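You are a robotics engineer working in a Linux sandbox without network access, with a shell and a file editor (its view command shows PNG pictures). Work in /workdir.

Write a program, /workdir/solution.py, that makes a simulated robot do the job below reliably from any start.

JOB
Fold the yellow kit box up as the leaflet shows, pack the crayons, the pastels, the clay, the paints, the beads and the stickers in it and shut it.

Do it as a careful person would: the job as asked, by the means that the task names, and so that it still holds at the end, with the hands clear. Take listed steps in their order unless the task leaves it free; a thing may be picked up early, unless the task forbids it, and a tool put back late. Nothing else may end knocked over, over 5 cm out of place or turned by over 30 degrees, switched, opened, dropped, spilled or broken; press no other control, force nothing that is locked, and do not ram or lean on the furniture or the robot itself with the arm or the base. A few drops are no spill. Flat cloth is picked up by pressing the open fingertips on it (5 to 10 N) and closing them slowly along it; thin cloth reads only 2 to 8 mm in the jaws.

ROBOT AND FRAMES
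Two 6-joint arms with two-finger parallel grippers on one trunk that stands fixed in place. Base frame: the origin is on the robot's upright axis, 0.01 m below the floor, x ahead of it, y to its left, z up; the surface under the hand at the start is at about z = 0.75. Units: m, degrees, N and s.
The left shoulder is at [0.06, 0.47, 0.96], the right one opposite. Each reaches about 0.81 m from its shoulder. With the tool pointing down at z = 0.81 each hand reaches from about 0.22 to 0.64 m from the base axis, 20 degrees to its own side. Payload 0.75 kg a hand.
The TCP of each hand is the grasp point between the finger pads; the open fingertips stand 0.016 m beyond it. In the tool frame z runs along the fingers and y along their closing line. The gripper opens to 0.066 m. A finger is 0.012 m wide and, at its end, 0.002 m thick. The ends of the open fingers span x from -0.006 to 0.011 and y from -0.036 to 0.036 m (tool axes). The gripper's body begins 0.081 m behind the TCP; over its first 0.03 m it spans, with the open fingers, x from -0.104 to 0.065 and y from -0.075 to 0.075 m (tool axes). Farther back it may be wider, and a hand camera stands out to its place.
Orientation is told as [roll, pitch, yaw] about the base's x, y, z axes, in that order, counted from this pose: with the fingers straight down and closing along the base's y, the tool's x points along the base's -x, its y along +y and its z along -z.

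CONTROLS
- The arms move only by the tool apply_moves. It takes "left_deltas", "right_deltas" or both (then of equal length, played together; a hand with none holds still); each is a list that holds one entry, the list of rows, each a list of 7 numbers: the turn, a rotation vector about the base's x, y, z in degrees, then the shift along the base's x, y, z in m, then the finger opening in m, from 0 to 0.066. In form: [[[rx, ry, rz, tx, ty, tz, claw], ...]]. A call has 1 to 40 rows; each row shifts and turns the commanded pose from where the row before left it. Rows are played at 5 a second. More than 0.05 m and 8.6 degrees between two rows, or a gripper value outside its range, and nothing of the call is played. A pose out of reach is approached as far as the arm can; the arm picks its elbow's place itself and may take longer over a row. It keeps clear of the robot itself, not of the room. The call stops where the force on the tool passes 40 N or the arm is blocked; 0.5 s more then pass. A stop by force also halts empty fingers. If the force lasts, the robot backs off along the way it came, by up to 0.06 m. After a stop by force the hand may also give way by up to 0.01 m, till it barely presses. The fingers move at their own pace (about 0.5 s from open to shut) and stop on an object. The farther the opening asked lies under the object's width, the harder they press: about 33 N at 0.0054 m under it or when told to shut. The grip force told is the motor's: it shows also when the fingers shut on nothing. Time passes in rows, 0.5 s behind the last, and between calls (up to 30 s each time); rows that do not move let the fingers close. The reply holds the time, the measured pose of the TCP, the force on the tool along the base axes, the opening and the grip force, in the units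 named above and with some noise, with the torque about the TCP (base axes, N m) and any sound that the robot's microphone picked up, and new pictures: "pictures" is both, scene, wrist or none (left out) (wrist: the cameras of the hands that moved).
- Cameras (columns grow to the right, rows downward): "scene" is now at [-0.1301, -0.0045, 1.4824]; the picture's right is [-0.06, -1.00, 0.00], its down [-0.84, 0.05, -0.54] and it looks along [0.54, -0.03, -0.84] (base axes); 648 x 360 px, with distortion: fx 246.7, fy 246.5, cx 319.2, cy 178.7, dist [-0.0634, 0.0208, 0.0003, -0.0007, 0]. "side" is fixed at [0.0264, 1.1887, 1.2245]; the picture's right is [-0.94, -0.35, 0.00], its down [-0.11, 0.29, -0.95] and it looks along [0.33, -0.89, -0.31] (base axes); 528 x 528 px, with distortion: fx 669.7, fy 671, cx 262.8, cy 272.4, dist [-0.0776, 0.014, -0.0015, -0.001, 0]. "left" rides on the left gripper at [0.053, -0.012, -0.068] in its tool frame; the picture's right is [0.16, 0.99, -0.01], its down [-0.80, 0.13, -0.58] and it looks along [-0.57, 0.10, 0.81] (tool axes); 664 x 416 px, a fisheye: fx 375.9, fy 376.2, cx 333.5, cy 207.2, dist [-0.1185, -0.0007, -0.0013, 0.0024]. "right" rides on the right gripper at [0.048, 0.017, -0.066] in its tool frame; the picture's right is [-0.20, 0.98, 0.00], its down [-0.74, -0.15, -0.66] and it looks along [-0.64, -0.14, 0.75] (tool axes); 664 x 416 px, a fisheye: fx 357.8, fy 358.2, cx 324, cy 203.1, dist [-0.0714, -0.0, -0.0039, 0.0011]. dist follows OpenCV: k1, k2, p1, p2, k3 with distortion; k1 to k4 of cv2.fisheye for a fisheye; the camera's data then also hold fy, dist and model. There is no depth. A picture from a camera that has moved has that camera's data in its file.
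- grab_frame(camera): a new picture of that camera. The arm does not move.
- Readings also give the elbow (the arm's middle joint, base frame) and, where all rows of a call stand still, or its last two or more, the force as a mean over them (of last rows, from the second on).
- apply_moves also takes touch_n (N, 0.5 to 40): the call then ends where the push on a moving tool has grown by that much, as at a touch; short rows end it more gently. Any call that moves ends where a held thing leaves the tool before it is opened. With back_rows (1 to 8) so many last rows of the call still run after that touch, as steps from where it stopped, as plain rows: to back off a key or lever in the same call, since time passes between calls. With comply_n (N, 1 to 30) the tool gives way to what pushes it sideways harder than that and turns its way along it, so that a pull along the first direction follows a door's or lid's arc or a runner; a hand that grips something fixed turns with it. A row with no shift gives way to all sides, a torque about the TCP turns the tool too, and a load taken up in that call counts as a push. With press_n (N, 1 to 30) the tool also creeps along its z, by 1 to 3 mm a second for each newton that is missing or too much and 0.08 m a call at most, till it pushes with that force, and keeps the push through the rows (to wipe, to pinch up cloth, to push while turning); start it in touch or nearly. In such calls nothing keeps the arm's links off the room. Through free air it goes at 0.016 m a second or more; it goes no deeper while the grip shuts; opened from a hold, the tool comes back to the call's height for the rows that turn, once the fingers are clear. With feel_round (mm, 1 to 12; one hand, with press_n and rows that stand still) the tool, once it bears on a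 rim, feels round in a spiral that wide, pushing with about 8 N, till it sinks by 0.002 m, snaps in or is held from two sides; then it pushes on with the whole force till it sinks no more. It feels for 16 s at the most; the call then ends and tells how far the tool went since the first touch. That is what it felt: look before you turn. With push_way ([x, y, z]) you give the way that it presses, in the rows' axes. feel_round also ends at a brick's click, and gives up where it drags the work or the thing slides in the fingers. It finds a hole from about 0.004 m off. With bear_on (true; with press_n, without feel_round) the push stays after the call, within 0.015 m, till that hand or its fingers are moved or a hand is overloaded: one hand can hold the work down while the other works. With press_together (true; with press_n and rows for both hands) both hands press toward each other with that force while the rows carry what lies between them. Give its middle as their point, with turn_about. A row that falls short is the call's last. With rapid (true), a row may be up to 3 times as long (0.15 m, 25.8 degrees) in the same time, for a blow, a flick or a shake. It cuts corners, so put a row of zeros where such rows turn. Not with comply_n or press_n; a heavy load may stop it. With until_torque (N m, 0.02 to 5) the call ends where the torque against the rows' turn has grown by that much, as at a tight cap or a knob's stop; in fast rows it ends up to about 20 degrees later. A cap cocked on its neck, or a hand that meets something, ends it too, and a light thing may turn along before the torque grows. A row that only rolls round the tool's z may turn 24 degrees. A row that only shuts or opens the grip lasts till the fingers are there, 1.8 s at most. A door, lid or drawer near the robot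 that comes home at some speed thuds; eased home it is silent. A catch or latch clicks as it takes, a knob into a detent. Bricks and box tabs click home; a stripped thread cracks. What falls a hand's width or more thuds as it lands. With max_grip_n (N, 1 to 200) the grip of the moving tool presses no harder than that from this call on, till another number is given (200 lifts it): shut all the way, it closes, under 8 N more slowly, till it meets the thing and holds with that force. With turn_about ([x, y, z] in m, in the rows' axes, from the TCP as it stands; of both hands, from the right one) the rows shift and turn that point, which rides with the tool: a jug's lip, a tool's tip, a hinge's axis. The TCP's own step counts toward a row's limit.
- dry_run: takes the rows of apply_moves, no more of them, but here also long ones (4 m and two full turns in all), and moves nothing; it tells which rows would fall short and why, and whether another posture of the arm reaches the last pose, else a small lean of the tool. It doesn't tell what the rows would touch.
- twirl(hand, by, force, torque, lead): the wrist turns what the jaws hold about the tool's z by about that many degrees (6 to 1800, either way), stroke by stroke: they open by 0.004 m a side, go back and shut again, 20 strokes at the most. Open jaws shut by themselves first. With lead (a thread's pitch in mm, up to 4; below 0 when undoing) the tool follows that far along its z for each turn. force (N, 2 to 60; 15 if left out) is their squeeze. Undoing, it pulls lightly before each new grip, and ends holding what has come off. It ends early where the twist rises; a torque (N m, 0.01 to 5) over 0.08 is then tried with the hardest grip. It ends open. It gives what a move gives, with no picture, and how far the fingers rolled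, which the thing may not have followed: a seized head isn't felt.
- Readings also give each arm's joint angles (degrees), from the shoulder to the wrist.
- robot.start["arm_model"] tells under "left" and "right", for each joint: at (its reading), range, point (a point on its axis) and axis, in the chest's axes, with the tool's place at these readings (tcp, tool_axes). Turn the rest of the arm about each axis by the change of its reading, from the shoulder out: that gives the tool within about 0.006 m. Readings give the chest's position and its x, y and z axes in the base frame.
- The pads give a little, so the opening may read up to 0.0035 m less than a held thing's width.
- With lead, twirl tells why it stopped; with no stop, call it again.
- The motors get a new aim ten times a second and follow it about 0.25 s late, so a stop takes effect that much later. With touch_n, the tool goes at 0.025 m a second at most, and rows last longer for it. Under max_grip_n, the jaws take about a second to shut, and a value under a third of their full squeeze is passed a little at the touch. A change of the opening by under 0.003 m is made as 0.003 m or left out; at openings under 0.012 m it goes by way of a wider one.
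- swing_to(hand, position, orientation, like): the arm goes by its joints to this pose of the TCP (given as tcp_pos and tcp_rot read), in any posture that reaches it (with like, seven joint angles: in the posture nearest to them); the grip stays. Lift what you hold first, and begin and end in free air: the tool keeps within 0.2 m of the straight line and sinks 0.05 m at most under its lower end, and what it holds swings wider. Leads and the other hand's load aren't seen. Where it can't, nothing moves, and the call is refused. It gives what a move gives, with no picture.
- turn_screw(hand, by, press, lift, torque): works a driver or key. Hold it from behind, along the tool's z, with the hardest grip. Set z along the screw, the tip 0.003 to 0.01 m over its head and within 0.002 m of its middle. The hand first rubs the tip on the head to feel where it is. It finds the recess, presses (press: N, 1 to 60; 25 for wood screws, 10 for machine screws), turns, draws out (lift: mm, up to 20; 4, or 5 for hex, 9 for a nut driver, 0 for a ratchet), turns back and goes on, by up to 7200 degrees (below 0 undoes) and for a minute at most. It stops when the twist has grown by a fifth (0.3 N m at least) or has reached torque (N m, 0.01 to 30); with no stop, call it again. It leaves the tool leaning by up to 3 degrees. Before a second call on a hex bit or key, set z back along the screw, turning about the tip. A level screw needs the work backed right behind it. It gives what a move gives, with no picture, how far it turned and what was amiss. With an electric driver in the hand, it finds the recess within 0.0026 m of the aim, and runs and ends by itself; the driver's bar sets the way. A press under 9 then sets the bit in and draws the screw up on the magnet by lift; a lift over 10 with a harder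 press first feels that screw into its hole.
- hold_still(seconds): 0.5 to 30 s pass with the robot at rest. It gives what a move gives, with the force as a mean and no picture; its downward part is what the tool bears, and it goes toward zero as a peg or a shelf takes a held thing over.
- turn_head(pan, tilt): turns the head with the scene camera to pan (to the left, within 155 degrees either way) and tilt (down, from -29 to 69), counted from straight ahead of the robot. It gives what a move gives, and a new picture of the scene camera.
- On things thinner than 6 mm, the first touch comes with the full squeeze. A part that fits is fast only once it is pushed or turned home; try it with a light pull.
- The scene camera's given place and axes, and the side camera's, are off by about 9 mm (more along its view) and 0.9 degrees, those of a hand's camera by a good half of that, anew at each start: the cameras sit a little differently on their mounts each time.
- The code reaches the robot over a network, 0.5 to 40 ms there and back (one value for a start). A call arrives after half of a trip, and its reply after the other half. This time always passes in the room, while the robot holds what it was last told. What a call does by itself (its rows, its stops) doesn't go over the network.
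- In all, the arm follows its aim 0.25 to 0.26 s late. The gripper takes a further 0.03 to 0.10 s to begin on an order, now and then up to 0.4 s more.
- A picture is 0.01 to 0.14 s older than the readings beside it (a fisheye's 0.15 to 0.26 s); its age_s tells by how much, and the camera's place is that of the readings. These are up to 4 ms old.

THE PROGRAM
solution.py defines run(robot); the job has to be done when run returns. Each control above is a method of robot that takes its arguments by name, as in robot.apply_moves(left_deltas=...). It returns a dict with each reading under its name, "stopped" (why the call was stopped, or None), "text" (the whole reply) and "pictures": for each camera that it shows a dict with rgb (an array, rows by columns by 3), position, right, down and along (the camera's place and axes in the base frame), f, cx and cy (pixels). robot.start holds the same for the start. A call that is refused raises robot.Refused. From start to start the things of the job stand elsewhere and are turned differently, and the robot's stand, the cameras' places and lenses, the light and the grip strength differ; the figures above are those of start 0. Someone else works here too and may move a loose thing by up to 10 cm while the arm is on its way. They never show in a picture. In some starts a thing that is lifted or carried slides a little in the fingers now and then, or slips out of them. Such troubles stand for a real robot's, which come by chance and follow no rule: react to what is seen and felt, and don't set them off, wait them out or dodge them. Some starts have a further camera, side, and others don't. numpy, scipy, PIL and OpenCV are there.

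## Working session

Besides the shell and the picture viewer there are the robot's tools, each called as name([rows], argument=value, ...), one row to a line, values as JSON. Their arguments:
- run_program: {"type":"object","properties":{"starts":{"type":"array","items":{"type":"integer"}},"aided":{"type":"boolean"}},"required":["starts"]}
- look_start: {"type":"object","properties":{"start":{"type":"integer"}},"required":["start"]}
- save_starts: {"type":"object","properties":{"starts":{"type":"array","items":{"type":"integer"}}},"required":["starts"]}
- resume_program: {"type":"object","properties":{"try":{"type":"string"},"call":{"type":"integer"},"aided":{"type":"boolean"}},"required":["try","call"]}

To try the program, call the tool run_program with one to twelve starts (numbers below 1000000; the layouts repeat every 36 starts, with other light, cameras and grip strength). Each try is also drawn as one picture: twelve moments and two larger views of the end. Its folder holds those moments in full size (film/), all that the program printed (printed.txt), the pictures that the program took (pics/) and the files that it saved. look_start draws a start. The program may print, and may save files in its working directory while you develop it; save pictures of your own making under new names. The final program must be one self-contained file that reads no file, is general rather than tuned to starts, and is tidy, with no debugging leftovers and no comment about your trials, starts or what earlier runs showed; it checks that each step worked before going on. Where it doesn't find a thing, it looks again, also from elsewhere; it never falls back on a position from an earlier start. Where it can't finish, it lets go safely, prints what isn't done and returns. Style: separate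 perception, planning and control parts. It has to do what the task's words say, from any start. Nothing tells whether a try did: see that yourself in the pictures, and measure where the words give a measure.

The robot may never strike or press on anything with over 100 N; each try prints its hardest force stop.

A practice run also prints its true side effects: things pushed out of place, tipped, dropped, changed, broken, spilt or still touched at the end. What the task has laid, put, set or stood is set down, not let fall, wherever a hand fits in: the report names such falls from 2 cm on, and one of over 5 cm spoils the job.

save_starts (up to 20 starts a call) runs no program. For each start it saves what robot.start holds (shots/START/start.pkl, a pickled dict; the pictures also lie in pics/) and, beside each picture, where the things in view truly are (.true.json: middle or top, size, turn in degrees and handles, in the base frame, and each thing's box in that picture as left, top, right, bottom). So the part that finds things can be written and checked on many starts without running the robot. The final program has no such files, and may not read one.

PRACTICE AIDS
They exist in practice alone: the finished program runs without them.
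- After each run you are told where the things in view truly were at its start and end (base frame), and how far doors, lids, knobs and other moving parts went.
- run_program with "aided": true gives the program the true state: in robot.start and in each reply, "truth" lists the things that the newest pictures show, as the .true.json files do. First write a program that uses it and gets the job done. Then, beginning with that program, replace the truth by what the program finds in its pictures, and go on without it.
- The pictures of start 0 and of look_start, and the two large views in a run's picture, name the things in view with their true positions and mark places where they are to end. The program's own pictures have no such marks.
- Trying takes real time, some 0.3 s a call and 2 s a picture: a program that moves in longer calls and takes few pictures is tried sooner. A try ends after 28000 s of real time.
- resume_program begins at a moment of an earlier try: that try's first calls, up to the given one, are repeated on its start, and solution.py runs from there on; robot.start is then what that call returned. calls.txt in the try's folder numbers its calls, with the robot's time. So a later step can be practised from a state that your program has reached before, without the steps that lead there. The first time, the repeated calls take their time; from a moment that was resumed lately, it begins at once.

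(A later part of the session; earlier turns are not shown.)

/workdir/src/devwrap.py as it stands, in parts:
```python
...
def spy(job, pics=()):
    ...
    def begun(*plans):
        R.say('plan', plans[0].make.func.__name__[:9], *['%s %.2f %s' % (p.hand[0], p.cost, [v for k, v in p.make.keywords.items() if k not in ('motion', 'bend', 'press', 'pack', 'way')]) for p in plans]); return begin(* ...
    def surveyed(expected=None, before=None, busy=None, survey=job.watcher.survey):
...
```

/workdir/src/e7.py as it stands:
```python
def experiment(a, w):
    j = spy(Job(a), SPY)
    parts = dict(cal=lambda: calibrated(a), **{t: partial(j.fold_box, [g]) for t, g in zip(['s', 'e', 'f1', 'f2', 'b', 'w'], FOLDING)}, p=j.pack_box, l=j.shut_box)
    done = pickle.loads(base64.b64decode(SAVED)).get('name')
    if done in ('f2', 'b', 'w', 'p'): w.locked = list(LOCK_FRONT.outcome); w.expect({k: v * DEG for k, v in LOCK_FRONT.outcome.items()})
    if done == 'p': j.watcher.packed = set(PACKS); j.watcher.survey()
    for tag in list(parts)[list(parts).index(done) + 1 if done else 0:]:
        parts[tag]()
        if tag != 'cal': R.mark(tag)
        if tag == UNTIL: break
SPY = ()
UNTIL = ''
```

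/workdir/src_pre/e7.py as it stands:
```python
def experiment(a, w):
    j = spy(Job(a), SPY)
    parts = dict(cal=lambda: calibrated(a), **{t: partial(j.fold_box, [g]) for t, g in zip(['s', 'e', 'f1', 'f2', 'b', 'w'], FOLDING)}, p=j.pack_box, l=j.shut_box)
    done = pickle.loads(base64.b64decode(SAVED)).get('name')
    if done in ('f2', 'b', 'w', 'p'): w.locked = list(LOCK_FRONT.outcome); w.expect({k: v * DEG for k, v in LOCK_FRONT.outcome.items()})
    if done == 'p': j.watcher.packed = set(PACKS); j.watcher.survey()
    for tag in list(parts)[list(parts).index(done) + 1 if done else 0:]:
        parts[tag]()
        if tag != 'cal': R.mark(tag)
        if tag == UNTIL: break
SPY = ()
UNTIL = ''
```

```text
truly, at the start (base frame, m): yellow kit box middle [0.438, 0.023, 0.746], turned 147.0 degrees; crayons middle [0.661, 0.37, 0.753], turned -95.0 degrees; yellow kit box inside top [0.437, 0.022, 0.748], turned 147.0 degrees; pastels middle [0.543, 0.338, 0.755], turned 110.0 degrees; clay middle [0.432, 0.442, 0.756], turned 105.0 degrees; paints middle [0.347, -0.339, 0.754], turned -168.0 degrees; beads middle [0.415, -0.434, 0.756], turned 115.0 degrees; stickers middle [0.539, -0.346, 0.753], turned -148.0 degrees; yellow kit box lid middle [0.314, -0.169, 0.746], turned to 0.0 degrees (shut 90.0, open 0.0); yellow kit box back wall middle [0.374, -0.075, 0.746], turned to -0.0 degrees (shut 90.0, open 0.0); yellow kit box left lid wing middle [0.406, -0.232, 0.746], turned to 0.0 degrees (shut 90.0, open 0.0); yellow kit box right side middle [0.336, 0.089, 0.746], turned to 0.0 degrees (shut 90.0, open 0.0); yellow kit box lid flap middle [0.256, -0.258, 0.746], turned to 0.0 degrees (shut 90.0, open 0.0); yellow kit box right lid wing middle [0.218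, -0.111, 0.746], turned to 0.0 degrees (shut 90.0, open 0.0); yellow kit box right front ear middle [0.4, 0.188, 0.746], turned to -0.0 degrees (shut 90.0, open 0.0); yellow kit box left back ear middle [0.477, -0.141, 0.746], turned to 0.0 degrees (shut 90.0, open 0.0)
truly, at the end (base frame, m): yellow kit box middle [0.435, 0.037, 0.746], turned 157.0 degrees; crayons middle [0.49, 0.042, 0.756], turned -114.0 degrees; yellow kit box inside top [0.434, 0.035, 0.748], turned 157.0 degrees; pastels middle [0.373, 0.022, 0.758], turned 67.0 degrees; clay middle [0.442, 0.066, 0.759], turned -113.0 degrees; paints middle [0.398, 0.091, 0.757], turned -112.0 degrees; beads middle [0.465, -0.034, 0.759], turned -113.0 degrees; stickers middle [0.416, -0.014, 0.756], turned -113.0 degrees; yellow kit box wall top middle [0.47, 0.118, 0.797], turned to 81.0 degrees (shut 90.0, open 0.0); yellow kit box right front ear middle [0.408, 0.145, 0.772], turned to 89.6 degrees (shut 90.0, open 0.0); yellow kit box front wall middle [0.471, 0.121, 0.772], turned to 89.5 degrees (shut 90.0, open 0.0); yellow kit box inner wall middle [0.468, 0.115, 0.773], turned to 98.1 degrees (shut 90.0, open 0.0); yellow kit box lid flap middle [0.467, 0.111, 0.774], turned to 86.9 degrees (shut 90.0, open 0.0); yellow kit box left front ear middle [0.532, 0.092, 0.772], turned to 89.6 degrees (shut 90.0, open 0.0); yellow kit box left back ear middle [0.464, -0.071, 0.772], turned to 89.8 degrees (shut 90.0, open 0.0); yellow kit box right lid wing middle [0.353, 0.068, 0.776], turned to 101.2 degrees (shut 90.0, open 0.0)
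truly, parts that move: yellow kit box lid turns from 90 (shut) to 0 (open) degrees: 0 at the start, -1.9 to 92.9 on the way, 92.9 at the end; yellow kit box back wall turns from 90 (shut) to 0 (open) degrees: -0 at the start, -0.4 to 90.5 on the way, 87.7 at the end; yellow kit box left lid wing turns from 90 (shut) to 0 (open) degrees: 0 at the start, 0 to 172 on the way, 101.3 at the end; yellow kit box right side turns from 90 (shut) to 0 (open) degrees: 0 at the start, 0 to 150.6 on the way, 89.3 at the end; yellow kit box lid flap turns from 90 (shut) to 0 (open) degrees: 0 at the start, 0 to 116.1 on the way, 86.9 at the end; yellow kit box right lid wing turns from 90 (shut) to 0 (open) degrees: 0 at the start, 0 to 172 on the way, 101.2 at the end; yellow kit box right front ear turns from 90 (shut) to 0 (open) degrees: -0 at the start, -43.9 to 138 on the way, 89.6 at the end; yellow kit box left back ear turns from 90 (shut) to 0 (open) degrees: 0 at the start, -25.9 to 146.9 on the way, 89.8 at the end

start 1030: the program ran to its end; ended at 1893 s after 812 calls; force stops 1, the hardest at 40 N; side effects: none; picture: runs/085_start1030/film.png
truly, at the start (base frame, m): yellow kit box middle [0.364, 0.208, 0.736], turned -179.0 degrees; crayons middle [0.417, 0.517, 0.743], turned 122.0 degrees; yellow kit box inside top [0.364, 0.207, 0.738], turned -179.0 degrees; pastels middle [0.438, -0.211, 0.744], turned 129.0 degrees; clay middle [0.269, 0.457, 0.745], turned 68.0 degrees; paints middle [0.242, 0.55, 0.744], turned 112.0 degrees; beads middle [0.388, -0.304, 0.745], turned -6.0 degrees; stickers middle [0.543, -0.378, 0.743], turned 26.0 degrees; yellow kit box inner wall middle [0.362, 0.381, 0.736], turned to 0.0 degrees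 (shut 90.0, open 0.0); yellow kit box wall top middle [0.363, 0.353, 0.736], turned to -0.0 degrees (shut 90.0, open 0.0); yellow kit box front wall middle [0.363, 0.325, 0.736], turned to -0.0 degrees (shut 90.0, open 0.0); yellow kit box left front ear middle [0.484, 0.327, 0.736], turned to -0.0 degrees (shut 90.0, open 0.0); yellow kit box right front ear middle [0.241, 0.324, 0.736], turned to -0.0 degrees (shut 90.0, open 0.0); yellow kit box right lid wing middle [0.256, -0.025, 0.736], turned to 0.0 degrees (shut 90.0, open 0.0); yellow kit box lid middle [0.367, -0.02, 0.736], turned to 0.0 degrees (shut 90.0, open 0.0); yellow kit box lid flap middle [0.368, -0.127, 0.736], turned to 0.0 degrees (shut 90.0, open 0.0)
truly, at the end (base frame, m): yellow kit box middle [0.415, 0.01, 0.736], turned -171.0 degrees; crayons middle [0.456, 0.046, 0.746], turned 99.0 degrees; yellow kit box inside top [0.415, 0.008, 0.738], turned -171.0 degrees; pastels middle [0.371, -0.044, 0.747], turned 99.0 degrees; clay middle [0.408, 0.04, 0.748], turned -77.0 degrees; paints middle [0.357, 0.038, 0.747], turned 101.0 degrees; beads middle [0.477, -0.04, 0.748], turned 99.0 degrees; stickers middle [0.426, -0.05, 0.746], turned 98.0 degrees; yellow kit box wall top middle [0.401, 0.097, 0.787], turned to 79.5 degrees (shut 90.0, open 0.0); yellow kit box left front ear middle [0.467, 0.108, 0.762], turned to 89.6 degrees (shut 90.0, open 0.0); yellow kit box front wall middle [0.4, 0.1, 0.762], turned to 89.5 degrees (shut 90.0, open 0.0); yellow kit box inner wall middle [0.402, 0.093, 0.763], turned to 99.5 degrees (shut 90.0, open 0.0); yellow kit box back wall middle [0.43, -0.082, 0.762], turned to 87.7 degrees (shut 90.0, open 0.0); yellow kit box lid flap middle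 [0.402, 0.089, 0.759], turned to 85.3 degrees (shut 90.0, open 0.0); yellow kit box right back ear middle [0.362, -0.089, 0.762], turned to 89.8 degrees (shut 90.0, open 0.0); yellow kit box left back ear middle [0.497, -0.067, 0.762], turned to 89.7 degrees (shut 90.0, open 0.0)
truly, parts that move: yellow kit box inner wall turns from 90 (shut) to 0 (open) degrees: 0 at the start, 0 to 109.2 on the way, 99.5 at the end; yellow kit box wall top turns from 90 (shut) to 0 (open) degrees: -0 at the start, -0 to 96.5 on the way, 79.5 at the end; yellow kit box front wall turns from 90 (shut) to 0 (open) degrees: -0 at the start, -0.1 to 91.6 on the way, 89.5 at the end; yellow kit box left front ear turns from 90 (shut) to 0 (open) degrees: -0 at the start, -27.9 to 138 on the way, 89.6 at the end; yellow kit box right front ear turns from 90 (shut) to 0 (open) degrees: -0 at the start, -47.6 to 144.9 on the way, 89.6 at the end; yellow kit box right lid wing turns from 90 (shut) to 0 (open) degrees: 0 at the start, 0 to 168 on the way, 98.2 at the end; yellow kit box lid turns from 90 (shut) to 0 (open) degrees: 0 at the start, -1.7 to 94.5 on the way, 94.5 at the end; yellow kit box lid flap turns from 90 (shut) to 0 (open) degrees: 0 at the start, 0 to 114.9 on the way, 85.3 at the end

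start 1031: the program ran to its end; ended at 1555 s after 695 calls; force stops 0; side effects: none; picture: runs/085_start1031/film.png
truly, at the start (base frame, m): yellow kit box middle [0.419, 0.139, 0.739], turned 164.0 degrees; crayons middle [0.436, -0.259, 0.746], turned 166.0 degrees; yellow kit box inside top [0.419, 0.137, 0.74], turned 164.0 degrees; pastels middle [0.542, 0.428, 0.747], turned -105.0 degrees; clay middle [0.52, -0.439, 0.749], turned 30.0 degrees; paints middle [0.63, 0.257, 0.746], turned -80.0 degrees; beads middle [0.599, -0.269, 0.747], turned -12.0 degrees; stickers middle [0.271, 0.351, 0.746], turned -136.0 degrees; yellow kit box lid flap middle [0.329, -0.184, 0.739], turned to 0.0 degrees (shut 90.0, open 0.0); yellow kit box lid middle [0.358, -0.081, 0.739], turned to 0.0 degrees (shut 90.0, open 0.0); yellow kit box right lid wing middle [0.25, -0.054, 0.739], turned to 0.0 degrees (shut 90.0, open 0.0); yellow kit box left lid wing middle [0.464, -0.114, 0.739], turned to 0.0 degrees (shut 90.0, open 0.0); yellow kit box right side middle [0.302, 0.172, 0.739], turned to 0.0 degrees (shut 90.0, open 0.0); yellow kit box back wall middle [0.388, 0.026, 0.739], turned to -0.0 degrees (shut 90.0, open 0.0); yellow kit box right back ear middle [0.271, 0.06, 0.739], turned to 0.0 degrees (shut 90.0, open 0.0); yellow kit box right front ear middle [0.334, 0.285, 0.739], turned to -0.0 degrees (shut 90.0, open 0.0)
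truly, at the end (base frame, m): yellow kit box middle [0.366, -0.031, 0.739], turned -178.0 degrees; crayons middle [0.41, -0.002, 0.749], turned 93.0 degrees; yellow kit box inside top [0.366, -0.032, 0.74], turned -178.0 degrees; pastels middle [0.315, -0.076, 0.75], turned 93.0 degrees; clay middle [0.361, -0.005, 0.752], turned 95.0 degrees; paints middle [0.307, 0.002, 0.749], turned 93.0 degrees; beads middle [0.426, -0.081, 0.75], turned -87.0 degrees; stickers middle [0.37, -0.08, 0.749], turned -87.0 degrees; yellow kit box left back ear middle [0.438, -0.116, 0.764], turned to 89.7 degrees (shut 90.0, open 0.0); yellow kit box back wall middle [0.37, -0.123, 0.764], turned to 87.6 degrees (shut 90.0, open 0.0); yellow kit box right back ear middle [0.301, -0.122, 0.764], turned to 89.5 degrees (shut 90.0, open 0.0); yellow kit box wall top middle [0.363, 0.058, 0.789], turned to 80.8 degrees (shut 90.0, open 0.0); yellow kit box left front ear middle [0.43, 0.06, 0.764], turned to 89.6 degrees (shut 90.0, open 0.0); yellow kit box lid middle [0.366, -0.038, 0.787], turned to 93.7 degrees (shut 90.0, open 0.0)
truly, parts that move: yellow kit box lid flap turns from 90 (shut) to 0 (open) degrees: 0 at the start, 0 to 108.6 on the way, 86.1 at the end; yellow kit box lid turns from 90 (shut) to 0 (open) degrees: 0 at the start, -1.9 to 93.7 on the way, 93.7 at the end; yellow kit box right lid wing turns from 90 (shut) to 0 (open) degrees: 0 at the start, 0 to 172 on the way, 100.9 at the end; yellow kit box left lid wing turns from 90 (shut) to 0 (open) degrees: 0 at the start, 0 to 171.5 on the way, 92.7 at the end; yellow kit box right side turns from 90 (shut) to 0 (open) degrees: 0 at the start, 0 to 152.5 on the way, 89.4 at the end; yellow kit box back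 wall turns from 90 (shut) to 0 (open) degrees: -0 at the start, -0.5 to 90.5 on the way, 87.6 at the end; yellow kit box right back ear turns from 90 (shut) to 0 (open) degrees: 0 at the start, -50.9 to 151.4 on the way, 89.5 at the end; yellow kit box right front ear turns from 90 (shut) to 0 (open) degrees: -0 at the start, -50.9 to 140.9 on the way, 89.6 at the end
```

```bash
cd /workdir && ls runs/085_start1028/pics/*.png | sed 's/.*\///' | tr '\n' ' '; echo; echo; ls runs/085_start1026/pics/*.png | sed 's/.*\///' | tr '\n' ' '; cat mont.py; grep -v "apply_moves$\|grab_frame$\|turn_head$\|hold_still$" runs/085_start1028/calls.txt runs/085_start1026/calls.txt | head
```

```text
000_left.png 000_right.png 000_scene.png 000_side.png 001_left.png 002_right.png 004_scene.png 006_scene.png 009_left.png 011_left.png 014_left.png 016_left.png 019_left.png 021_left.png 024_left.png 027_right.png 029_right.png 032_right.png 034_right.png 037_right.png 039_right.png 042_right.png 083_scene.png 086_left.png 087_right.png 125_scene.png 127_left.png 128_right.png 143_scene.png 145_left.png 146_right.png 155_scene.png 157_left.png 158_right.png 174_scene.png 176_left.png 177_right.png 211_scene.png 213_left.png 214_right.png 236_scene.png 238_left.png 239_right.png 241_scene.png 243_left.png 244_right.png 257_scene.png 259_left.png 260_right.png 276_scene.png 278_left.png 279_right.png 291_scene.png 293_left.png 294_right.png 313_scene.png 315_left.png 316_right.png 325_scene.png 327_left.png 328_right.png 364_scene.png 366_left.png 367_right.png 401_scene.png 403_left.png 404_right.png 412_scene.png 414_left.png 415_right.png 449_scene.png 451_left.png 452_right.png 460_scene.png 462_left.png 463_right.png 465_scene.png 468_left.png 471_left.png 493_left.png 496_scene.png 499_right.png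 522_left.png 524_scene.png 527_left.png 549_left.png 551_scene.png 554_right.png 565_scene.png 568_right.png 578_scene.png 581_right.png 585_right.png 588_right.png 598_scene.png 601_right.png 604_right.png 608_right.png 610_scene.png 624_scene.png 627_right.png 630_right.png 633_right.png 635_scene.png 647_scene.png 650_right.png 654_right.png 657_right.png 659_scene.png 671_scene.png 674_right.png 678_right.png 681_right.png 683_scene.png 698_scene.png 701_right.png 705_right.png 709_right.png 711_scene.png 725_scene.png 728_right.png 731_right.png 735_right.png 737_scene.png 750_scene.png 753_right.png 756_right.png 760_right.png 762_scene.png 773_scene.png 776_right.png 780_right.png 784_right.png 786_scene.png 

000_left.png 000_right.png 000_scene.png 000_side.png 001_left.png 002_right.png 004_scene.png 006_scene.png 009_left.png 011_left.png 014_left.png 016_left.png 019_left.png 021_left.png 024_left.png 027_right.png 029_right.png 032_right.png 035_right.png 037_right.png 040_right.png 043_right.png 082_scene.png 084_left.png 085_right.png 097_scene.png 099_left.png 100_right.png 137_scene.png 139_left.png 140_right.png 158_scene.png 160_left.png 161_right.png 171_scene.png 173_left.png 174_right.png 195_scene.png 197_left.png 198_right.png 231_scene.png 233_left.png 234_right.png 259_scene.png 261_left.png 262_right.png 264_scene.png 266_left.png 267_right.png 285_scene.png 287_left.png 288_right.png 297_scene.png 299_left.png 300_right.png 317_scene.png 319_left.png 320_right.png 361_scene.png 363_left.png 364_right.png 398_scene.png 400_left.png 401_right.png 410_scene.png 412_left.png 413_right.png 447_scene.png 449_left.png 450_right.png 458_scene.png 460_left.png 461_right.png 463_scene.png 466_left.png 487_left.png 490_scene.png 493_left.png 515_right.png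 517_scene.png 520_right.png 548_right.png 550_scene.png 553_left.png 575_right.png 578_left.png 581_right.png 593_scene.png 595_scene.png 597_left.png 598_right.png 601_right.png 604_left.png 607_left.png 609_scene.png 611_scene.png 613_scene.png 616_right.png 637_right.png 639_scene.png 642_right.png 665_right.png 667_scene.png 669_left.png 670_right.png 673_left.png 676_right.png 679_right.png 682_right.png 685_left.png 688_left.png 690_scene.png 692_scene.png 694_left.png 695_right.png 698_right.png 701_left.png 704_left.png 706_scene.png 708_scene.png 711_right.png 714_right.png 729_scene.png 731_left.png 732_right.png 743_scene.png 745_left.png 746_scene.png 748_left.png 764_scene.png 766_left.png 767_right.png import sys,cv2,numpy as np,glob
# usage: mont.py out cols scale files...
out,cols,sc=sys.argv[1],int(sys.argv[2]),float(sys.argv[3])
ims=[]
for f in sys.argv[4:]:
    im=cv2.imread(f)
    if '_left' in f or '_right' in f: im=im[::-1,::-1].copy()
    k=min(664/im.shape[1],416/im.shape[0]); im=cv2.resize(im,None,fx=k*sc,fy=k*sc,interpolation=cv2.INTER_AREA if k*sc<1 else cv2.INTER_CUBIC)
    c=np.zeros((int(416*sc)+1,int(664*sc)+1,3),np.uint8); c[:im.shape[0],:im.shape[1]]=(255*(im/255.)**0.75).astype(np.uint8)
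    cv2.putText(c,f.split('/')[-1][:-4],(3,12),0,0.45,(0,255,0),1); ims.append(c)
while len(ims)%cols: ims.append(np.zeros_like(ims[0]))
cv2.imwrite(out,np.vstack([np.hstack(ims[i:i+cols]) for i in range(0,len(ims),cols)]))
```

save_starts(starts=[1026,1028])

```text
shots/1026: start.pkl, pics/000_scene.true.json, pics/000_right.true.json, pics/000_left.true.json, pics/000_side.true.json
shots/1028: start.pkl, pics/000_scene.true.json, pics/000_right.true.json, pics/000_left.true.json, pics/000_side.true.json
```

```bash
cd /workdir/runs/085_start1028/pics && python3 /workdir/mont.py /tmp/a.png 3 0.8 551_scene.png 554_right.png 565_scene.png 568_right.png 578_scene.png 581_right.png 585_right.png 601_right.png 604_right.png; cd ../../085_start1026/pics && python3 /workdir/mont.py /tmp/b.png 3 0.8 550_scene.png 553_left.png 575_right.png 578_left.png 581_right.png 601_right.png 604_left.png 607_left.png 682_right.png; sed -n '520,570p' ../../085_start1028/calls.txt | tr '\n' ';'; echo; sed -n '520,570p' ../calls.txt | tr '\n' ';'
```

```text
520 1217.5 s apply_moves;521 1218.5 s turn_head;522 1220.3 s apply_moves;523 1225.9 s apply_moves;524 1225.9 s grab_frame;525 1231.2 s apply_moves;526 1232.6 s apply_moves;527 1233.6 s apply_moves;528 1234.5 s apply_moves;529 1236.0 s apply_moves;530 1237.2 s apply_moves;531 1241.5 s apply_moves;532 1242.6 s apply_moves;533 1245.2 s apply_moves;534 1246.2 s turn_head;535 1248.0 s apply_moves;536 1253.6 s apply_moves;537 1253.6 s grab_frame;538 1255.3 s apply_moves;539 1263.9 s apply_moves;540 1265.4 s apply_moves;541 1265.4 s grab_frame;542 1267.0 s apply_moves;543 1272.4 s apply_moves;544 1272.4 s grab_frame;545 1278.4 s apply_moves;546 1279.7 s apply_moves;547 1281.2 s apply_moves;548 1282.9 s apply_moves;549 1283.8 s apply_moves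;550 1284.8 s apply_moves;551 1289.1 s apply_moves;552 1290.2 s apply_moves;553 1294.8 s apply_moves;554 1295.8 s turn_head;555 1297.7 s apply_moves;556 1302.7 s apply_moves;557 1302.7 s grab_frame;558 1304.3 s apply_moves;559 1306.9 s apply_moves;560 1306.9 s grab_frame;561 1308.5 s apply_moves;562 1317.1 s apply_moves;563 1318.2 s apply_moves;564 1318.2 s grab_frame;565 1323.5 s apply_moves;566 1324.5 s turn_head;567 1328.2 s apply_moves;568 1329.5 s apply_moves;569 1330.4 s apply_moves;570 1331.3 s apply_moves;
520 1203.6 s apply_moves;521 1206.7 s apply_moves;522 1208.3 s apply_moves;523 1209.2 s apply_moves;524 1210.1 s apply_moves;525 1211.3 s apply_moves;526 1212.4 s apply_moves;527 1213.3 s apply_moves;528 1215.1 s apply_moves;529 1216.4 s apply_moves;530 1219.6 s apply_moves;531 1224.0 s apply_moves;532 1224.0 s grab_frame;533 1228.5 s apply_moves;534 1232.2 s apply_moves;535 1232.3 s grab_frame;536 1236.1 s apply_moves;537 1240.5 s apply_moves;538 1240.5 s grab_frame;539 1245.0 s apply_moves;540 1246.3 s apply_moves;541 1247.2 s apply_moves;542 1248.2 s apply_moves;543 1249.3 s apply_moves;544 1250.7 s apply_moves;545 1251.6 s apply_moves;546 1252.9 s apply_moves;547 1254.0 s apply_moves;548 1257.3 s apply_moves;549 1258.3 s turn_head;550 1260.3 s apply_moves;551 1261.3 s turn_head;552 1269.0 s apply_moves;553 1269.0 s grab_frame;554 1269.1 s grab_frame;555 1276.3 s apply_moves;556 1284.7 s apply_moves;557 1284.7 s grab_frame;558 1289.1 s apply_moves;559 1292.9 s apply_moves;560 1292.9 s grab_frame;561 1294.5 s apply_moves;562 1297.5 s apply_moves;563 1297.5 s grab_frame;564 1302.2 s apply_moves;565 1303.6 s turn_head;566 1305.6 s apply_moves;567 1307.3 s turn_head;568 1309.3 s apply_moves;569 1310.7 s turn_head;570 1312.3 s apply_moves;
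```

View /tmp/a.png

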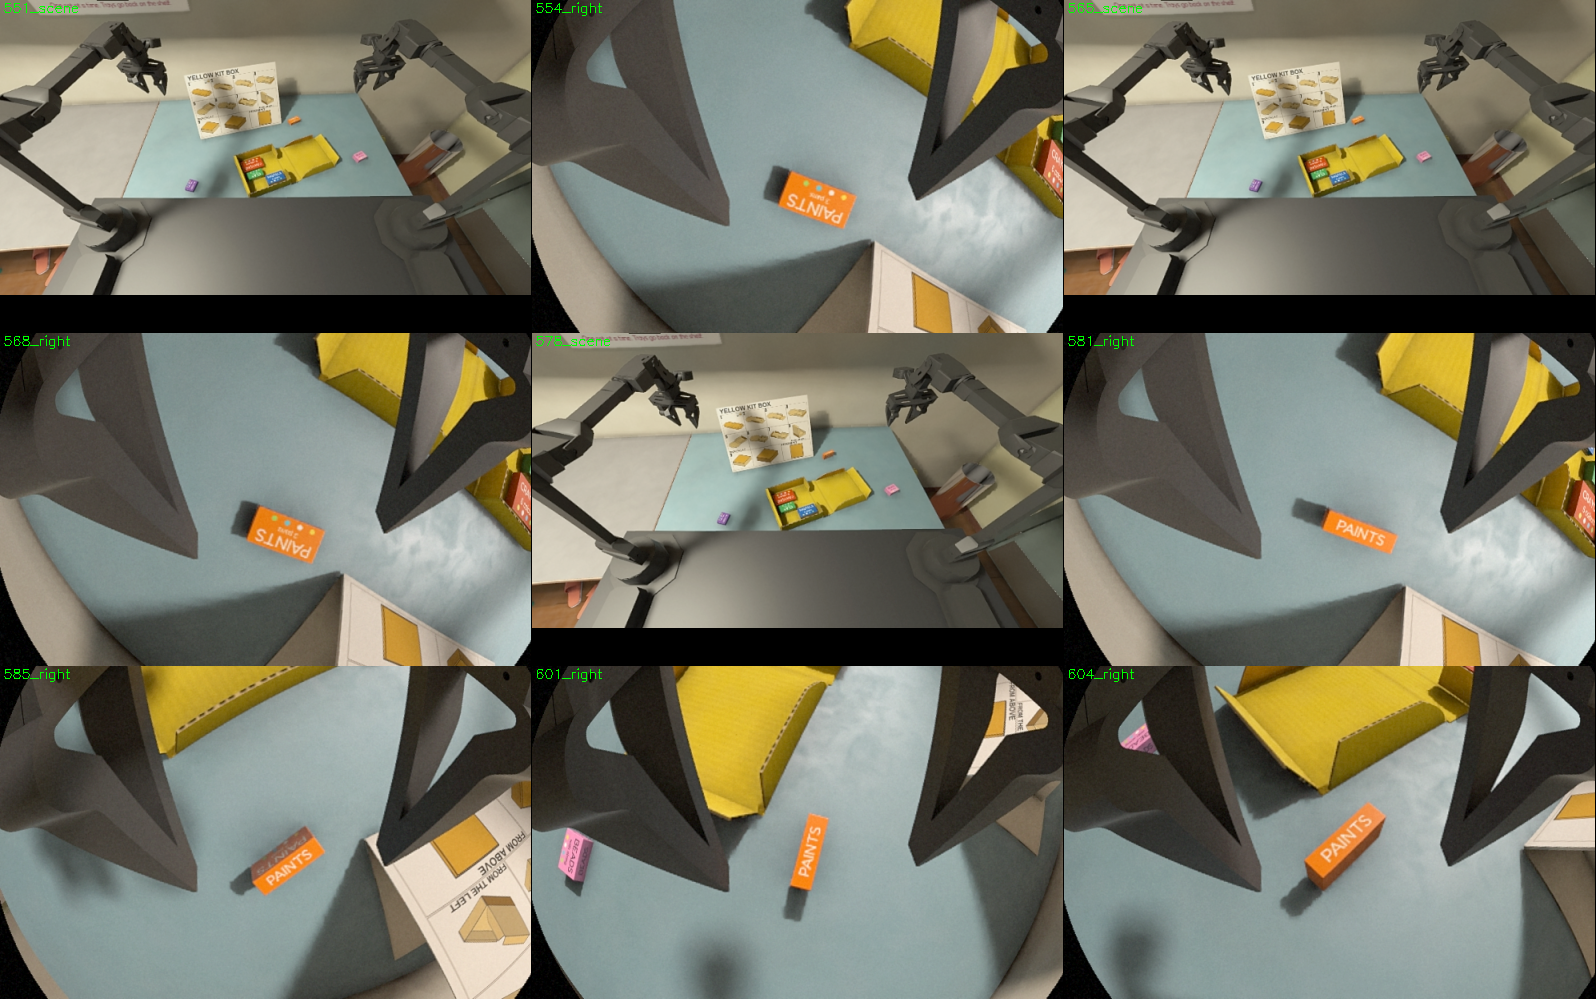

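View /tmp/b.png

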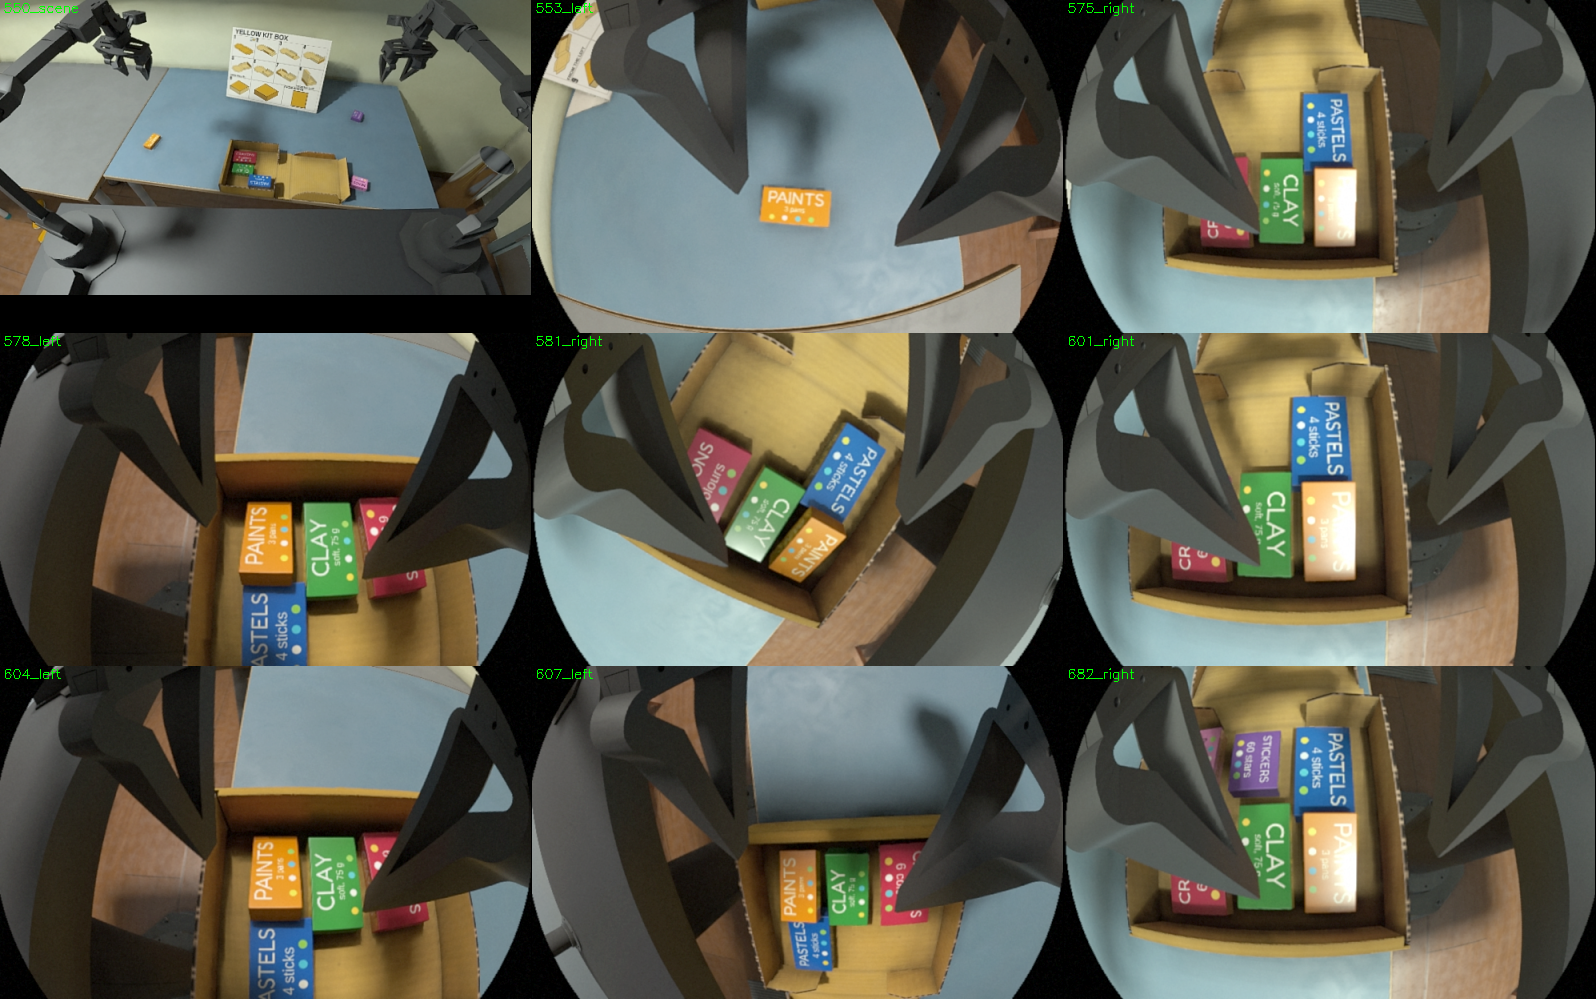

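```bash
cd /workdir && cp solution.py sol_085.py
sed -i "s/^SPY = ()/SPY = ('rake',)/" src/e7.py && sed -i "s/'press', 'pack', 'way')\]/'press', 'pack')]/; s/\[v for k, v in p.make.keywords/[np.round(v \/ MM) if k == 'way' else v for k, v in p.make.keywords/" src/devwrap.py && python3 build.py e7.py
```

```text
(no output)
```

run_program(starts=[1028,1026], aided=true)

```text
start 1028: the program ran to its end; ended at 1618 s after 727 calls; force stops 0; side effects: none; picture: runs/087_start1028/film.png
truly, at the start (base frame, m): yellow kit box middle [0.361, -0.043, 0.739], turned 153.0 degrees; crayons middle [0.273, 0.444, 0.746], turned 61.0 degrees; yellow kit box inside top [0.36, -0.044, 0.74], turned 153.0 degrees; pastels middle [0.626, -0.38, 0.747], turned -55.0 degrees; clay middle [0.513, 0.419, 0.749], turned 107.0 degrees; paints middle [0.651, -0.174, 0.746], turned -61.0 degrees; beads middle [0.41, -0.449, 0.748], turned -64.0 degrees; stickers middle [0.273, 0.293, 0.745], turned 165.0 degrees; yellow kit box back wall middle [0.307, -0.146, 0.739], turned to -0.0 degrees (shut 90.0, open 0.0); yellow kit box inner wall middle [0.44, 0.111, 0.739], turned to -0.0 degrees (shut 90.0, open 0.0); yellow kit box right front ear middle [0.306, 0.118, 0.739], turned to -0.0 degrees (shut 90.0, open 0.0); yellow kit box wall top middle [0.427, 0.086, 0.739], turned to -0.0 degrees (shut 90.0, open 0.0); yellow kit box front wall middle [0.414, 0.061, 0.739], turned to -0.0 degrees (shut 90.0, open 0.0); yellow kit box left back ear middle [0.415, -0.202, 0.739], turned to 0.0 degrees (shut 90.0, open 0.0); yellow kit box right back ear middle [0.199, -0.09, 0.739], turned to 0.0 degrees (shut 90.0, open 0.0); yellow kit box left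 side middle [0.469, -0.098, 0.739], turned to 0.0 degrees (shut 90.0, open 0.0)
truly, at the end (base frame, m): yellow kit box middle [0.354, 0.022, 0.739], turned -167.0 degrees; crayons middle [0.393, 0.062, 0.749], turned 104.0 degrees; yellow kit box inside top [0.354, 0.021, 0.74], turned -167.0 degrees; pastels middle [0.312, -0.027, 0.75], turned -77.0 degrees; clay middle [0.338, 0.051, 0.752], turned 104.0 degrees; paints middle [0.563, -0.281, 0.746], turned -61.0 degrees; beads middle [0.41, -0.449, 0.748], turned -64.0 degrees; stickers middle [0.273, 0.293, 0.745], turned 165.0 degrees; yellow kit box left lid wing middle [0.491, -0.184, 0.758], turned to 101.7 degrees (shut 90.0, open 0.0); yellow kit box lid flap middle [0.426, -0.294, 0.757], turned to 63.1 degrees (shut 90.0, open 0.0); yellow kit box lid middle [0.405, -0.2, 0.739], turned to -0.0 degrees (shut 90.0, open 0.0); yellow kit box right lid wing middle [0.32, -0.223, 0.758], turned to 101.7 degrees (shut 90.0, open 0.0); yellow kit box left back ear middle [0.441, -0.05, 0.764], turned to 86.0 degrees (shut 90.0, open 0.0); yellow kit box back wall middle [0.38, -0.092, 0.739], turned to 0.0 degrees (shut 90.0, open 0.0); yellow kit box right back ear middle [0.306, -0.079, 0.764], turned to 89.7 degrees (shut 90.0, open 0.0); yellow kit box left side middle [0.448, 0.044, 0.764], turned to 88.7 degrees (shut 90.0, open 0.0)
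truly, parts that move: yellow kit box back wall turns from 90 (shut) to 0 (open) degrees: -0 at the start, -0.8 to 0.2 on the way, 0 at the end; yellow kit box inner wall turns from 90 (shut) to 0 (open) degrees: -0 at the start, -0 to 109.2 on the way, 98.3 at the end; yellow kit box right front ear turns from 90 (shut) to 0 (open) degrees: -0 at the start, -50.6 to 139 on the way, 89.7 at the end; yellow kit box wall top turns from 90 (shut) to 0 (open) degrees: -0 at the start, -0 to 97 on the way, 80.8 at the end; yellow kit box front wall turns from 90 (shut) to 0 (open) degrees: -0 at the start, -0 to 91.5 on the way, 89.5 at the end; yellow kit box left back ear turns from 90 (shut) to 0 (open) degrees: 0 at the start, -30.4 to 152.4 on the way, 86 at the end; yellow kit box right back ear turns from 90 (shut) to 0 (open) degrees: 0 at the start, -51.5 to 156.6 on the way, 89.7 at the end; yellow kit box left side turns from 90 (shut) to 0 (open) degrees: 0 at the start, 0 to 147.4 on the way, 88.7 at the end

start 1026: the program ran to its end; ended at 1691 s after 720 calls; force stops 0; side effects: none; picture: runs/087_start1026/film.png
truly, at the start (base frame, m): yellow kit box middle [0.419, 0.081, 0.736], turned 166.0 degrees; crayons middle [0.577, 0.37, 0.743], turned -37.0 degrees; yellow kit box inside top [0.419, 0.079, 0.738], turned 166.0 degrees; pastels middle [0.627, 0.184, 0.745], turned 106.0 degrees; clay middle [0.39, -0.374, 0.745], turned 140.0 degrees; paints middle [0.497, 0.437, 0.743], turned 160.0 degrees; beads middle [0.315, -0.337, 0.745], turned 70.0 degrees; stickers middle [0.655, -0.412, 0.743], turned 151.0 degrees; yellow kit box right front ear middle [0.329, 0.224, 0.736], turned to -0.0 degrees (shut 90.0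, open 0.0); yellow kit box front wall middle [0.447, 0.194, 0.736], turned to -0.0 degrees (shut 90.0, open 0.0); yellow kit box lid flap middle [0.34, -0.245, 0.736], turned to 0.0 degrees (shut 90.0, open 0.0); yellow kit box lid middle [0.365, -0.141, 0.736], turned to 0.0 degrees (shut 90.0, open 0.0); yellow kit box wall top middle [0.453, 0.222, 0.736], turned to -0.0 degrees (shut 90.0, open 0.0); yellow kit box right side middle [0.301, 0.11, 0.736], turned to 0.0 degrees (shut 90.0, open 0.0); yellow kit box inner wall middle [0.46, 0.249, 0.736], turned to -0.0 degrees (shut 90.0, open 0.0); yellow kit box left lid wing middle [0.473, -0.17, 0.736], turned to 0.0 degrees (shut 90.0, open 0.0)
truly, at the end (base frame, m): yellow kit box middle [0.381, 0.061, 0.736], turned 178.0 degrees; crayons middle [0.433, 0.088, 0.746], turned -90.0 degrees; yellow kit box inside top [0.381, 0.06, 0.738], turned 178.0 degrees; pastels middle [0.329, 0.024, 0.748], turned 87.0 degrees; clay middle [0.382, 0.091, 0.748], turned 87.0 degrees; paints middle [0.329, 0.101, 0.746], turned 87.0 degrees; beads middle [0.431, 0.0, 0.748], turned -93.0 degrees; stickers middle [0.379, 0.012, 0.746], turned 87.0 degrees; yellow kit box lid middle [0.381, 0.055, 0.784], turned to 93.3 degrees (shut 90.0, open 0.0); yellow kit box wall top middle [0.384, 0.15, 0.787], turned to 80.9 degrees (shut 90.0, open 0.0); yellow kit box right lid wing middle [0.293, 0.061, 0.765], turned to 101.1 degrees (shut 90.0, open 0.0); yellow kit box right side middle [0.284, 0.065, 0.761], turned to 89.4 degrees (shut 90.0, open 0.0); yellow kit box right back ear middle [0.309, -0.024, 0.761], turned to 90.0 degrees (shut 90.0, open 0.0); yellow kit box right front ear middle [0.317, 0.152, 0.762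], turned to 89.6 degrees (shut 90.0, open 0.0); yellow kit box lid flap middle [0.384, 0.142, 0.762], turned to 86.5 degrees (shut 90.0, open 0.0); yellow kit box inner wall middle [0.384, 0.146, 0.763], turned to 98.2 degrees (shut 90.0, open 0.0)
truly, parts that move: yellow kit box right front ear turns from 90 (shut) to 0 (open) degrees: -0 at the start, -46 to 140.1 on the way, 89.6 at the end; yellow kit box front wall turns from 90 (shut) to 0 (open) degrees: -0 at the start, -0 to 91.2 on the way, 89.5 at the end; yellow kit box lid flap turns from 90 (shut) to 0 (open) degrees: 0 at the start, 0 to 119.6 on the way, 86.5 at the end; yellow kit box lid turns from 90 (shut) to 0 (open) degrees: 0 at the start, -1.7 to 93.3 on the way, 93.3 at the end; yellow kit box wall top turns from 90 (shut) to 0 (open) degrees: -0 at the start, -0 to 98.3 on the way, 80.9 at the end; yellow kit box right side turns from 90 (shut) to 0 (open) degrees: 0 at the start, 0 to 151.1 on the way, 89.4 at the end; yellow kit box inner wall turns from 90 (shut) to 0 (open) degrees: -0 at the start, -0 to 109.2 on the way, 98.2 at the end; yellow kit box left lid wing turns from 90 (shut) to 0 (open) degrees: 0 at the start, 0 to 172 on the way, 101.2 at the end
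```

```bash
cd /workdir && for s in 1028 1026; do echo == $s; sed -n '/mark w/,/mark p/p' runs/086_start$s/say.txt | cut -c1-140 | grep -v "TRUE\|hop\|seen"; done; grep -h -B1 -A8 "plan raking" runs/07[5-9]*/say.txt | grep "plan raking\|pack " | cut -c1-120 | head -60
```

```text
== 1028
== 1026
[566] pack pastels err [-3.8  0.8  1.3] turn 1 w 39 in box [-85.  346.4   8.3]
[566] plan raking r 6.07 [280, 33, 1]
[579] pack pastels err [-5.1  1.   1.3] turn -0 w 40 in box [-122.6  423.4    8.3]
[601] pack pastels err [-0.9  0.   1.2] turn -0 w 37 in box [50.7 42.7 11.3]
[606] pack beads err [-2.9  2.2  0.3] turn 1 w 35 in box [-322.7  263.    10.3]
[637] pack paints err [-0.4 -0.2  1.2] turn -1 w 31 in box [-345.5  419.7    7.8]
[637] plan raking r 4.22 [200, 22, -1]
[651] pack paints err [0.3 0.  1.2] turn -1 w 31 in box [-264.2  447.7    7.8]
[677] pack paints err [-1.   0.7  1.2] turn 0 w 29 in box [ 57.9 -35.3  10.8]
[550] pack paints err [ 2.8 -0.2  0.2] turn 0 w 32 in box [  79.7 -517.6    8.8]
[550] plan raking l 4.58 [20, 33, 1]
[564] pack paints err [ 3.6 -1.6  0.2] turn 1 w 31 in box [  -3.1 -542.5    8.8]
[585] pack paints err [-1.3 -3.1  0.2] turn -0 w 31 in box [ 52.7 -39.   11.8]
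[590] pack pastels err [-6.9 -0.4  0.8] turn 0 w 44 in box [-168.   305.6    8.8]
[643] pack beads err [-7.3  2.1  0.8] turn -1 w 41 in box [-32.7 385.    9.8]
[643] plan raking r 0.33 [340, 11, 1]
[656] pack beads err [-7.6  0.6  0.8] turn -1 w 40 in box [-113.6  418.6    9.8]
[677] pack beads err [-2.   2.3  0.7] turn 1 w 38 in box [-57.2  53.9  12.8]
[682] pack stickers err [-6.7  0.6  0.3] turn 0 w 40 in box [-183.6  464.4    7.8]
[593] pack pastels err [ 1.7  0.5 -1.4] turn 1 w 45 in box [-239.2  232.    10.9]
[593] plan raking r 3.26 [200, 22, -1]
[607] pack pastels err [ 2.1  0.4 -1.4] turn 1 w 44 in box [-161.1  262.4   10.9]
[628] pack pastels err [ 1.2 -0.7 -1.4] turn 2 w 43 in box [53.  38.  13.9]
[633] pack clay err [ 3.6 -0.1 -2.4] turn 1 w 37 in box [-78.8 416.1  12.9]
[534] pack paints err [-3.4  1.4 -2.3] turn 0 w 33 in box [-306.3 -316.3   11.3]
[534] plan raking l 4.66 [160, 33, -1]
[551] pack paints err [-3.8 -0.7 -2.3] turn -3 w 30 in box [-229.  -353.5   11.3]
[576] pack paints err [ 0.8 -2.7 -2.3] turn 0 w 34 in box [ 56.3 -40.7  14.3]
[581] pack stickers err [-2.  -1.3 -2.3] turn -0 w 38 in box [ -79.7 -265.8   10.3]
[553] pack stickers err [ 0.7 -0.4  1.3] turn -0 w 42 in box [ 14.6 369.9   6.8]
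[553] plan raking r 0.77 [0, 11, 1]
[567] pack stickers err [ 0.7 -0.9  1.3] turn -1 w 42 in box [ 14.9 372.9   6.8]
[567] plan raking r 0.44 [0, 11, 1]
[577] pack stickers err [ 0.3 -0.6  1.3] turn -2 w 42 in box [-71.8 379.5   6.8]
[577] plan raking r 0.32 [280, 0, -1]
[589] pack stickers err [1.1 0.9 1.3] turn -0 w 41 in box [-81.3 456.8   6.8]
[606] pack stickers err [-1.3 -0.8  1.2] turn 0 w 40 in box [-1.6 53.   9.8]
[427] pack crayons err [-1.7  0.7 -6.7] turn -1 w 54 in box [-269.6  383.6   15.7]
[427] plan raking r 0.32 [180, 0, -1]
[442] pack crayons err [-2.9 -0.1  3.3] turn -1 w 54 in box [-184.9  389.8    5.7]
[463] pack crayons err [0.  1.5 3.3] turn 1 w 54 in box [-49.9 -26.    8.7]
[468] pack clay err [-2.4 -0.5  4.8] turn 0 w 34 in box [-277.7  435.1    5.7]
[500] pack stickers err [-1.1 -1.3  2.6] turn -0 w 38 in box [ 41.8 358.2   5.4]
[500] plan raking r 0.99 [300, 22, 1]
[514] pack stickers err [-1.   1.   2.6] turn 1 w 40 in box [ 14.5 434.2   5.4]
[537] pack stickers err [-0.2  0.5  2.6] turn 1 w 39 in box [-2.1 53.8  8.4]
[542] pack pastels err [-0.1  0.7  2.1] turn 1 w 43 in box [-391.  -250.4    7.4]
[403] pack crayons err [-0.1 -0.1  2.4] turn 0 w 46 in box [  55.9 -411.7    6.6]
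[403] plan raking l 4.58 [0, 33, 1]
[418] pack crayons err [ 2.5 -1.8  2.4] turn -2 w 46 in box [ -28.7 -403.3    6.6]
[438] pack crayons err [ 0.  -0.   2.4] turn 0 w 48 in box [-48.2 -29.2   9.6]
[443] pack pastels err [-1.7  2.2  1.9] turn 1 w 41 in box [-212.   393.6    7.6]
[481] pack pastels err [-2.6 -4.3  1.9] turn 1 w 43 in box [-148.6  390.5    7.7]
[481] plan raking r 3.18 [200, 22, -1]
[495] pack pastels err [-3.  -3.1  1.8] turn 1 w 43 in box [-60.5 385.8   7.7]
[517] pack pastels err [0.3 0.2 1.8] turn 0 w 41 in box [55.4 43.6 10.7]
[522] pack clay err [ 0.3 -2.3  2.8] turn -0 w 34 in box [ -16.1 -220.4    7.7]
[558] pack paints err [ 1.3 -0.1 -1.1] turn 1 w 29 in box [-224.6  281.9   10.1]
[558] plan raking r 5.13 [200, 33, -1]
[574] pack paints err [ 4.3  0.2 -1.1] turn -3 w 27 in box [-107.   310.4   10.1]sed: can't read runs/086_start1028/say.txt: No such file or directory
sed: can't read runs/086_start1026/say.txt: No such file or directory
```

```bash
cd /workdir && sed -n '/pack clay/,$p' runs/087_start1028/say.txt | cut -c1-150 | grep -v "TRUE"; head -5 runs/087_start1028/say.txt | cut -c1-200; echo; sed -n '/mark w/,/mark p/p' runs/087_start1026/say.txt | cut -c1-140 | grep "paints\|pastels"
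```

```text
[536] pack clay err [ 1.  -2.  -2.7] turn 1 w 33 in box [-366.1 -281.4   13.2]
[536] plan handling l 0.05 [0, -1]
[538] hop! -1.3
[541] hop@ 1.1
[555] pack clay err [-0.8 -0.8 -2.7] turn 1 w 32 in box [ 10.3 -31.9  16.2]
[560] pack paints err [ 0.9  0.1 -1.2] turn 1 w 29 in box [-166.1  293.6   10.2]
[560] plan dragging l 0.05 ['left side', -0.05, 0, 1]
[562] hop! -1.6
[575] seen err 0.5 0.5 0.4
[580] pack paints err [ 1.  -0.1 -1.2] turn 1 w 29 in box [-244.7  258.6   10.2]
[580] plan raking r 5.10 [array([-85., -31.,   0.]), 33, -1]
[582] hop! -2.7
[590] rake r at [-148.9  270.1    3.4] miss [  7.3   1.3 -11.6] push [0.3 0.2 1. ] F [-11  -4  -7] w 14
[597] pack paints err [ 1.  -0.5 -1.2] turn 1 w 29 in box [-247.1  257.1   10.2]
[597] plan raking r 5.20 [array([-85., -31.,   0.]), 33, -1]
[599] hop! -4.9
[603] rake r at [-150.5  269.8    2.1] miss [  8.    2.1 -13.2] push [1.7 0.4 2.9] F [-14  -4  -6] w 14
[610] pack paints err [ 0.7 -0.5 -1.2] turn 1 w 29 in box [-251.5  256.1   10.2]
[610] plan raking r 5.37 [array([-85., -31.,   0.]), 33, -1]
[612] hop! -2.2
[618] rake r at [-155.1  268.1    3.4] miss [  7.4   1.5 -11.8] push [-0.2  0.1  0.7] F [-13  -4  -7] w 14
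[625] pack paints err [ 0.9 -0.1 -1.2] turn 1 w 29 in box [-253.7  255.6   10.2]
[625] plan raking r 5.48 [array([-85., -31.,   0.]), 33, -1]
[627] hop! -3.5
[634] rake r at [-155.2  268.3    3.2] miss [  9.9   2.5 -11.8] push [0.2 0.1 0.7] F [-11  -3  -6] w 14
[648] pack paints err [ 4.8  4.7 -8.2] turn -2 w 25 in box [-235.   260.4   17.2]
[648] plan raking r 4.94 [array([-85., -31.,   0.]), 33, -1]
[650] hop! -0.7
[653] rake r at [-145.3  270.1   17.1] miss [  6.1   3.2 -12.9] push [ 0.4 -0.   1.9] F [-14  -3  -6] w 14
[660] pack paints err [ 1.1 -0.6 -1.2] turn 1 w 29 in box [-222.2  262.5   10.2]
[660] plan raking r 4.33 [array([-69., -58.,   0.]), 33, -1]
[662] hop! -3.8
[667] rake r at [-135.   308.1    5.8] miss [ 7.5  4.8 -9.8] push [ 1.  -0.2  0.8] F [-11  -2  -7] w 14
[674] pack paints err [ 1.5 -0.6 -1.2] turn 1 w 29 in box [-227.3  262.7   10.2]
[674] plan raking r 4.44 [array([-85., -31.,   0.]), 33, -1]
[676] hop! -5.9
[681] rake r at [-130.6  276.1    3.4] miss [  8.6   2.5 -12. ] push [2.3 0.6 3.1] F [-12  -3  -7] w 14
[696] pack paints False True
[698] plan raking r 4.13 [array([-69., -58.,   0.]), 22, -1]
[700] hop! -0.7
[704] rake r at [-132.6  317.    16.2] miss [  6.4   5.1 -13.3] push [ 0.5 -0.4  3.2] F [-15  -2  -5] w 14
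[711] pack paints err [ 1.5 -0.1 -1.2] turn 1 w 29 in box [-191.8  273.8   10.2]
[711] plan raking r 3.65 [array([-45., -78.,   0.]), 22, -1]
[713] hop! -3.3
[720] rake r at [-132.1  342.    15.9] miss [-1.1  2.5  0.8] push [ 0.4 -0.3 -6.1] F [-14  -1   1] w 14
[727] pack paints err [ 2.   0.  -1.2] turn 1 w 29 in box [-134.5  342.5   10.2]
[727] Traceback run:2782 experiment:2840 pack_box:2684 pack:2670 Failure('the paints cannot be brought into the box')
[36] == mark cal t 70.8
[36] table 0.7358 True [-1.  -3.6] [ 3.8 -0.5] [-3.4 -2.3] [3.9 1. ] [ 5.6 -1.6] [-1.2 -1.7]
[36] plan flap_fold r 0.22 ['left side', 0.01, 20, 1, 20] l 0.17 [0.04, -0.02, 15, 25, 180]
[38] hop! -0.8
[42] hop? -2.2

[461] pack pastels err [ 0.2 -1.3 -1.2] turn -0 w 43 in box [-235.8 -154.8   10.7]
[485] pack pastels err [-1.1 -0.4 -1.2] turn -0 w 41 in box [50.7 37.7 13.7]
[515] pack paints err [ 0.9 -1.8  0.3] turn -1 w 33 in box [ -86.  -396.6    8.7]
[544] pack paints False True
[560] pack paints False True
[626] pack pastels err [ 0.3 -0.7 -1.2] turn -1 w 41 in box [49.9 38.3 13.7]
[644] pack paints False True
[660] pack paints False True
```

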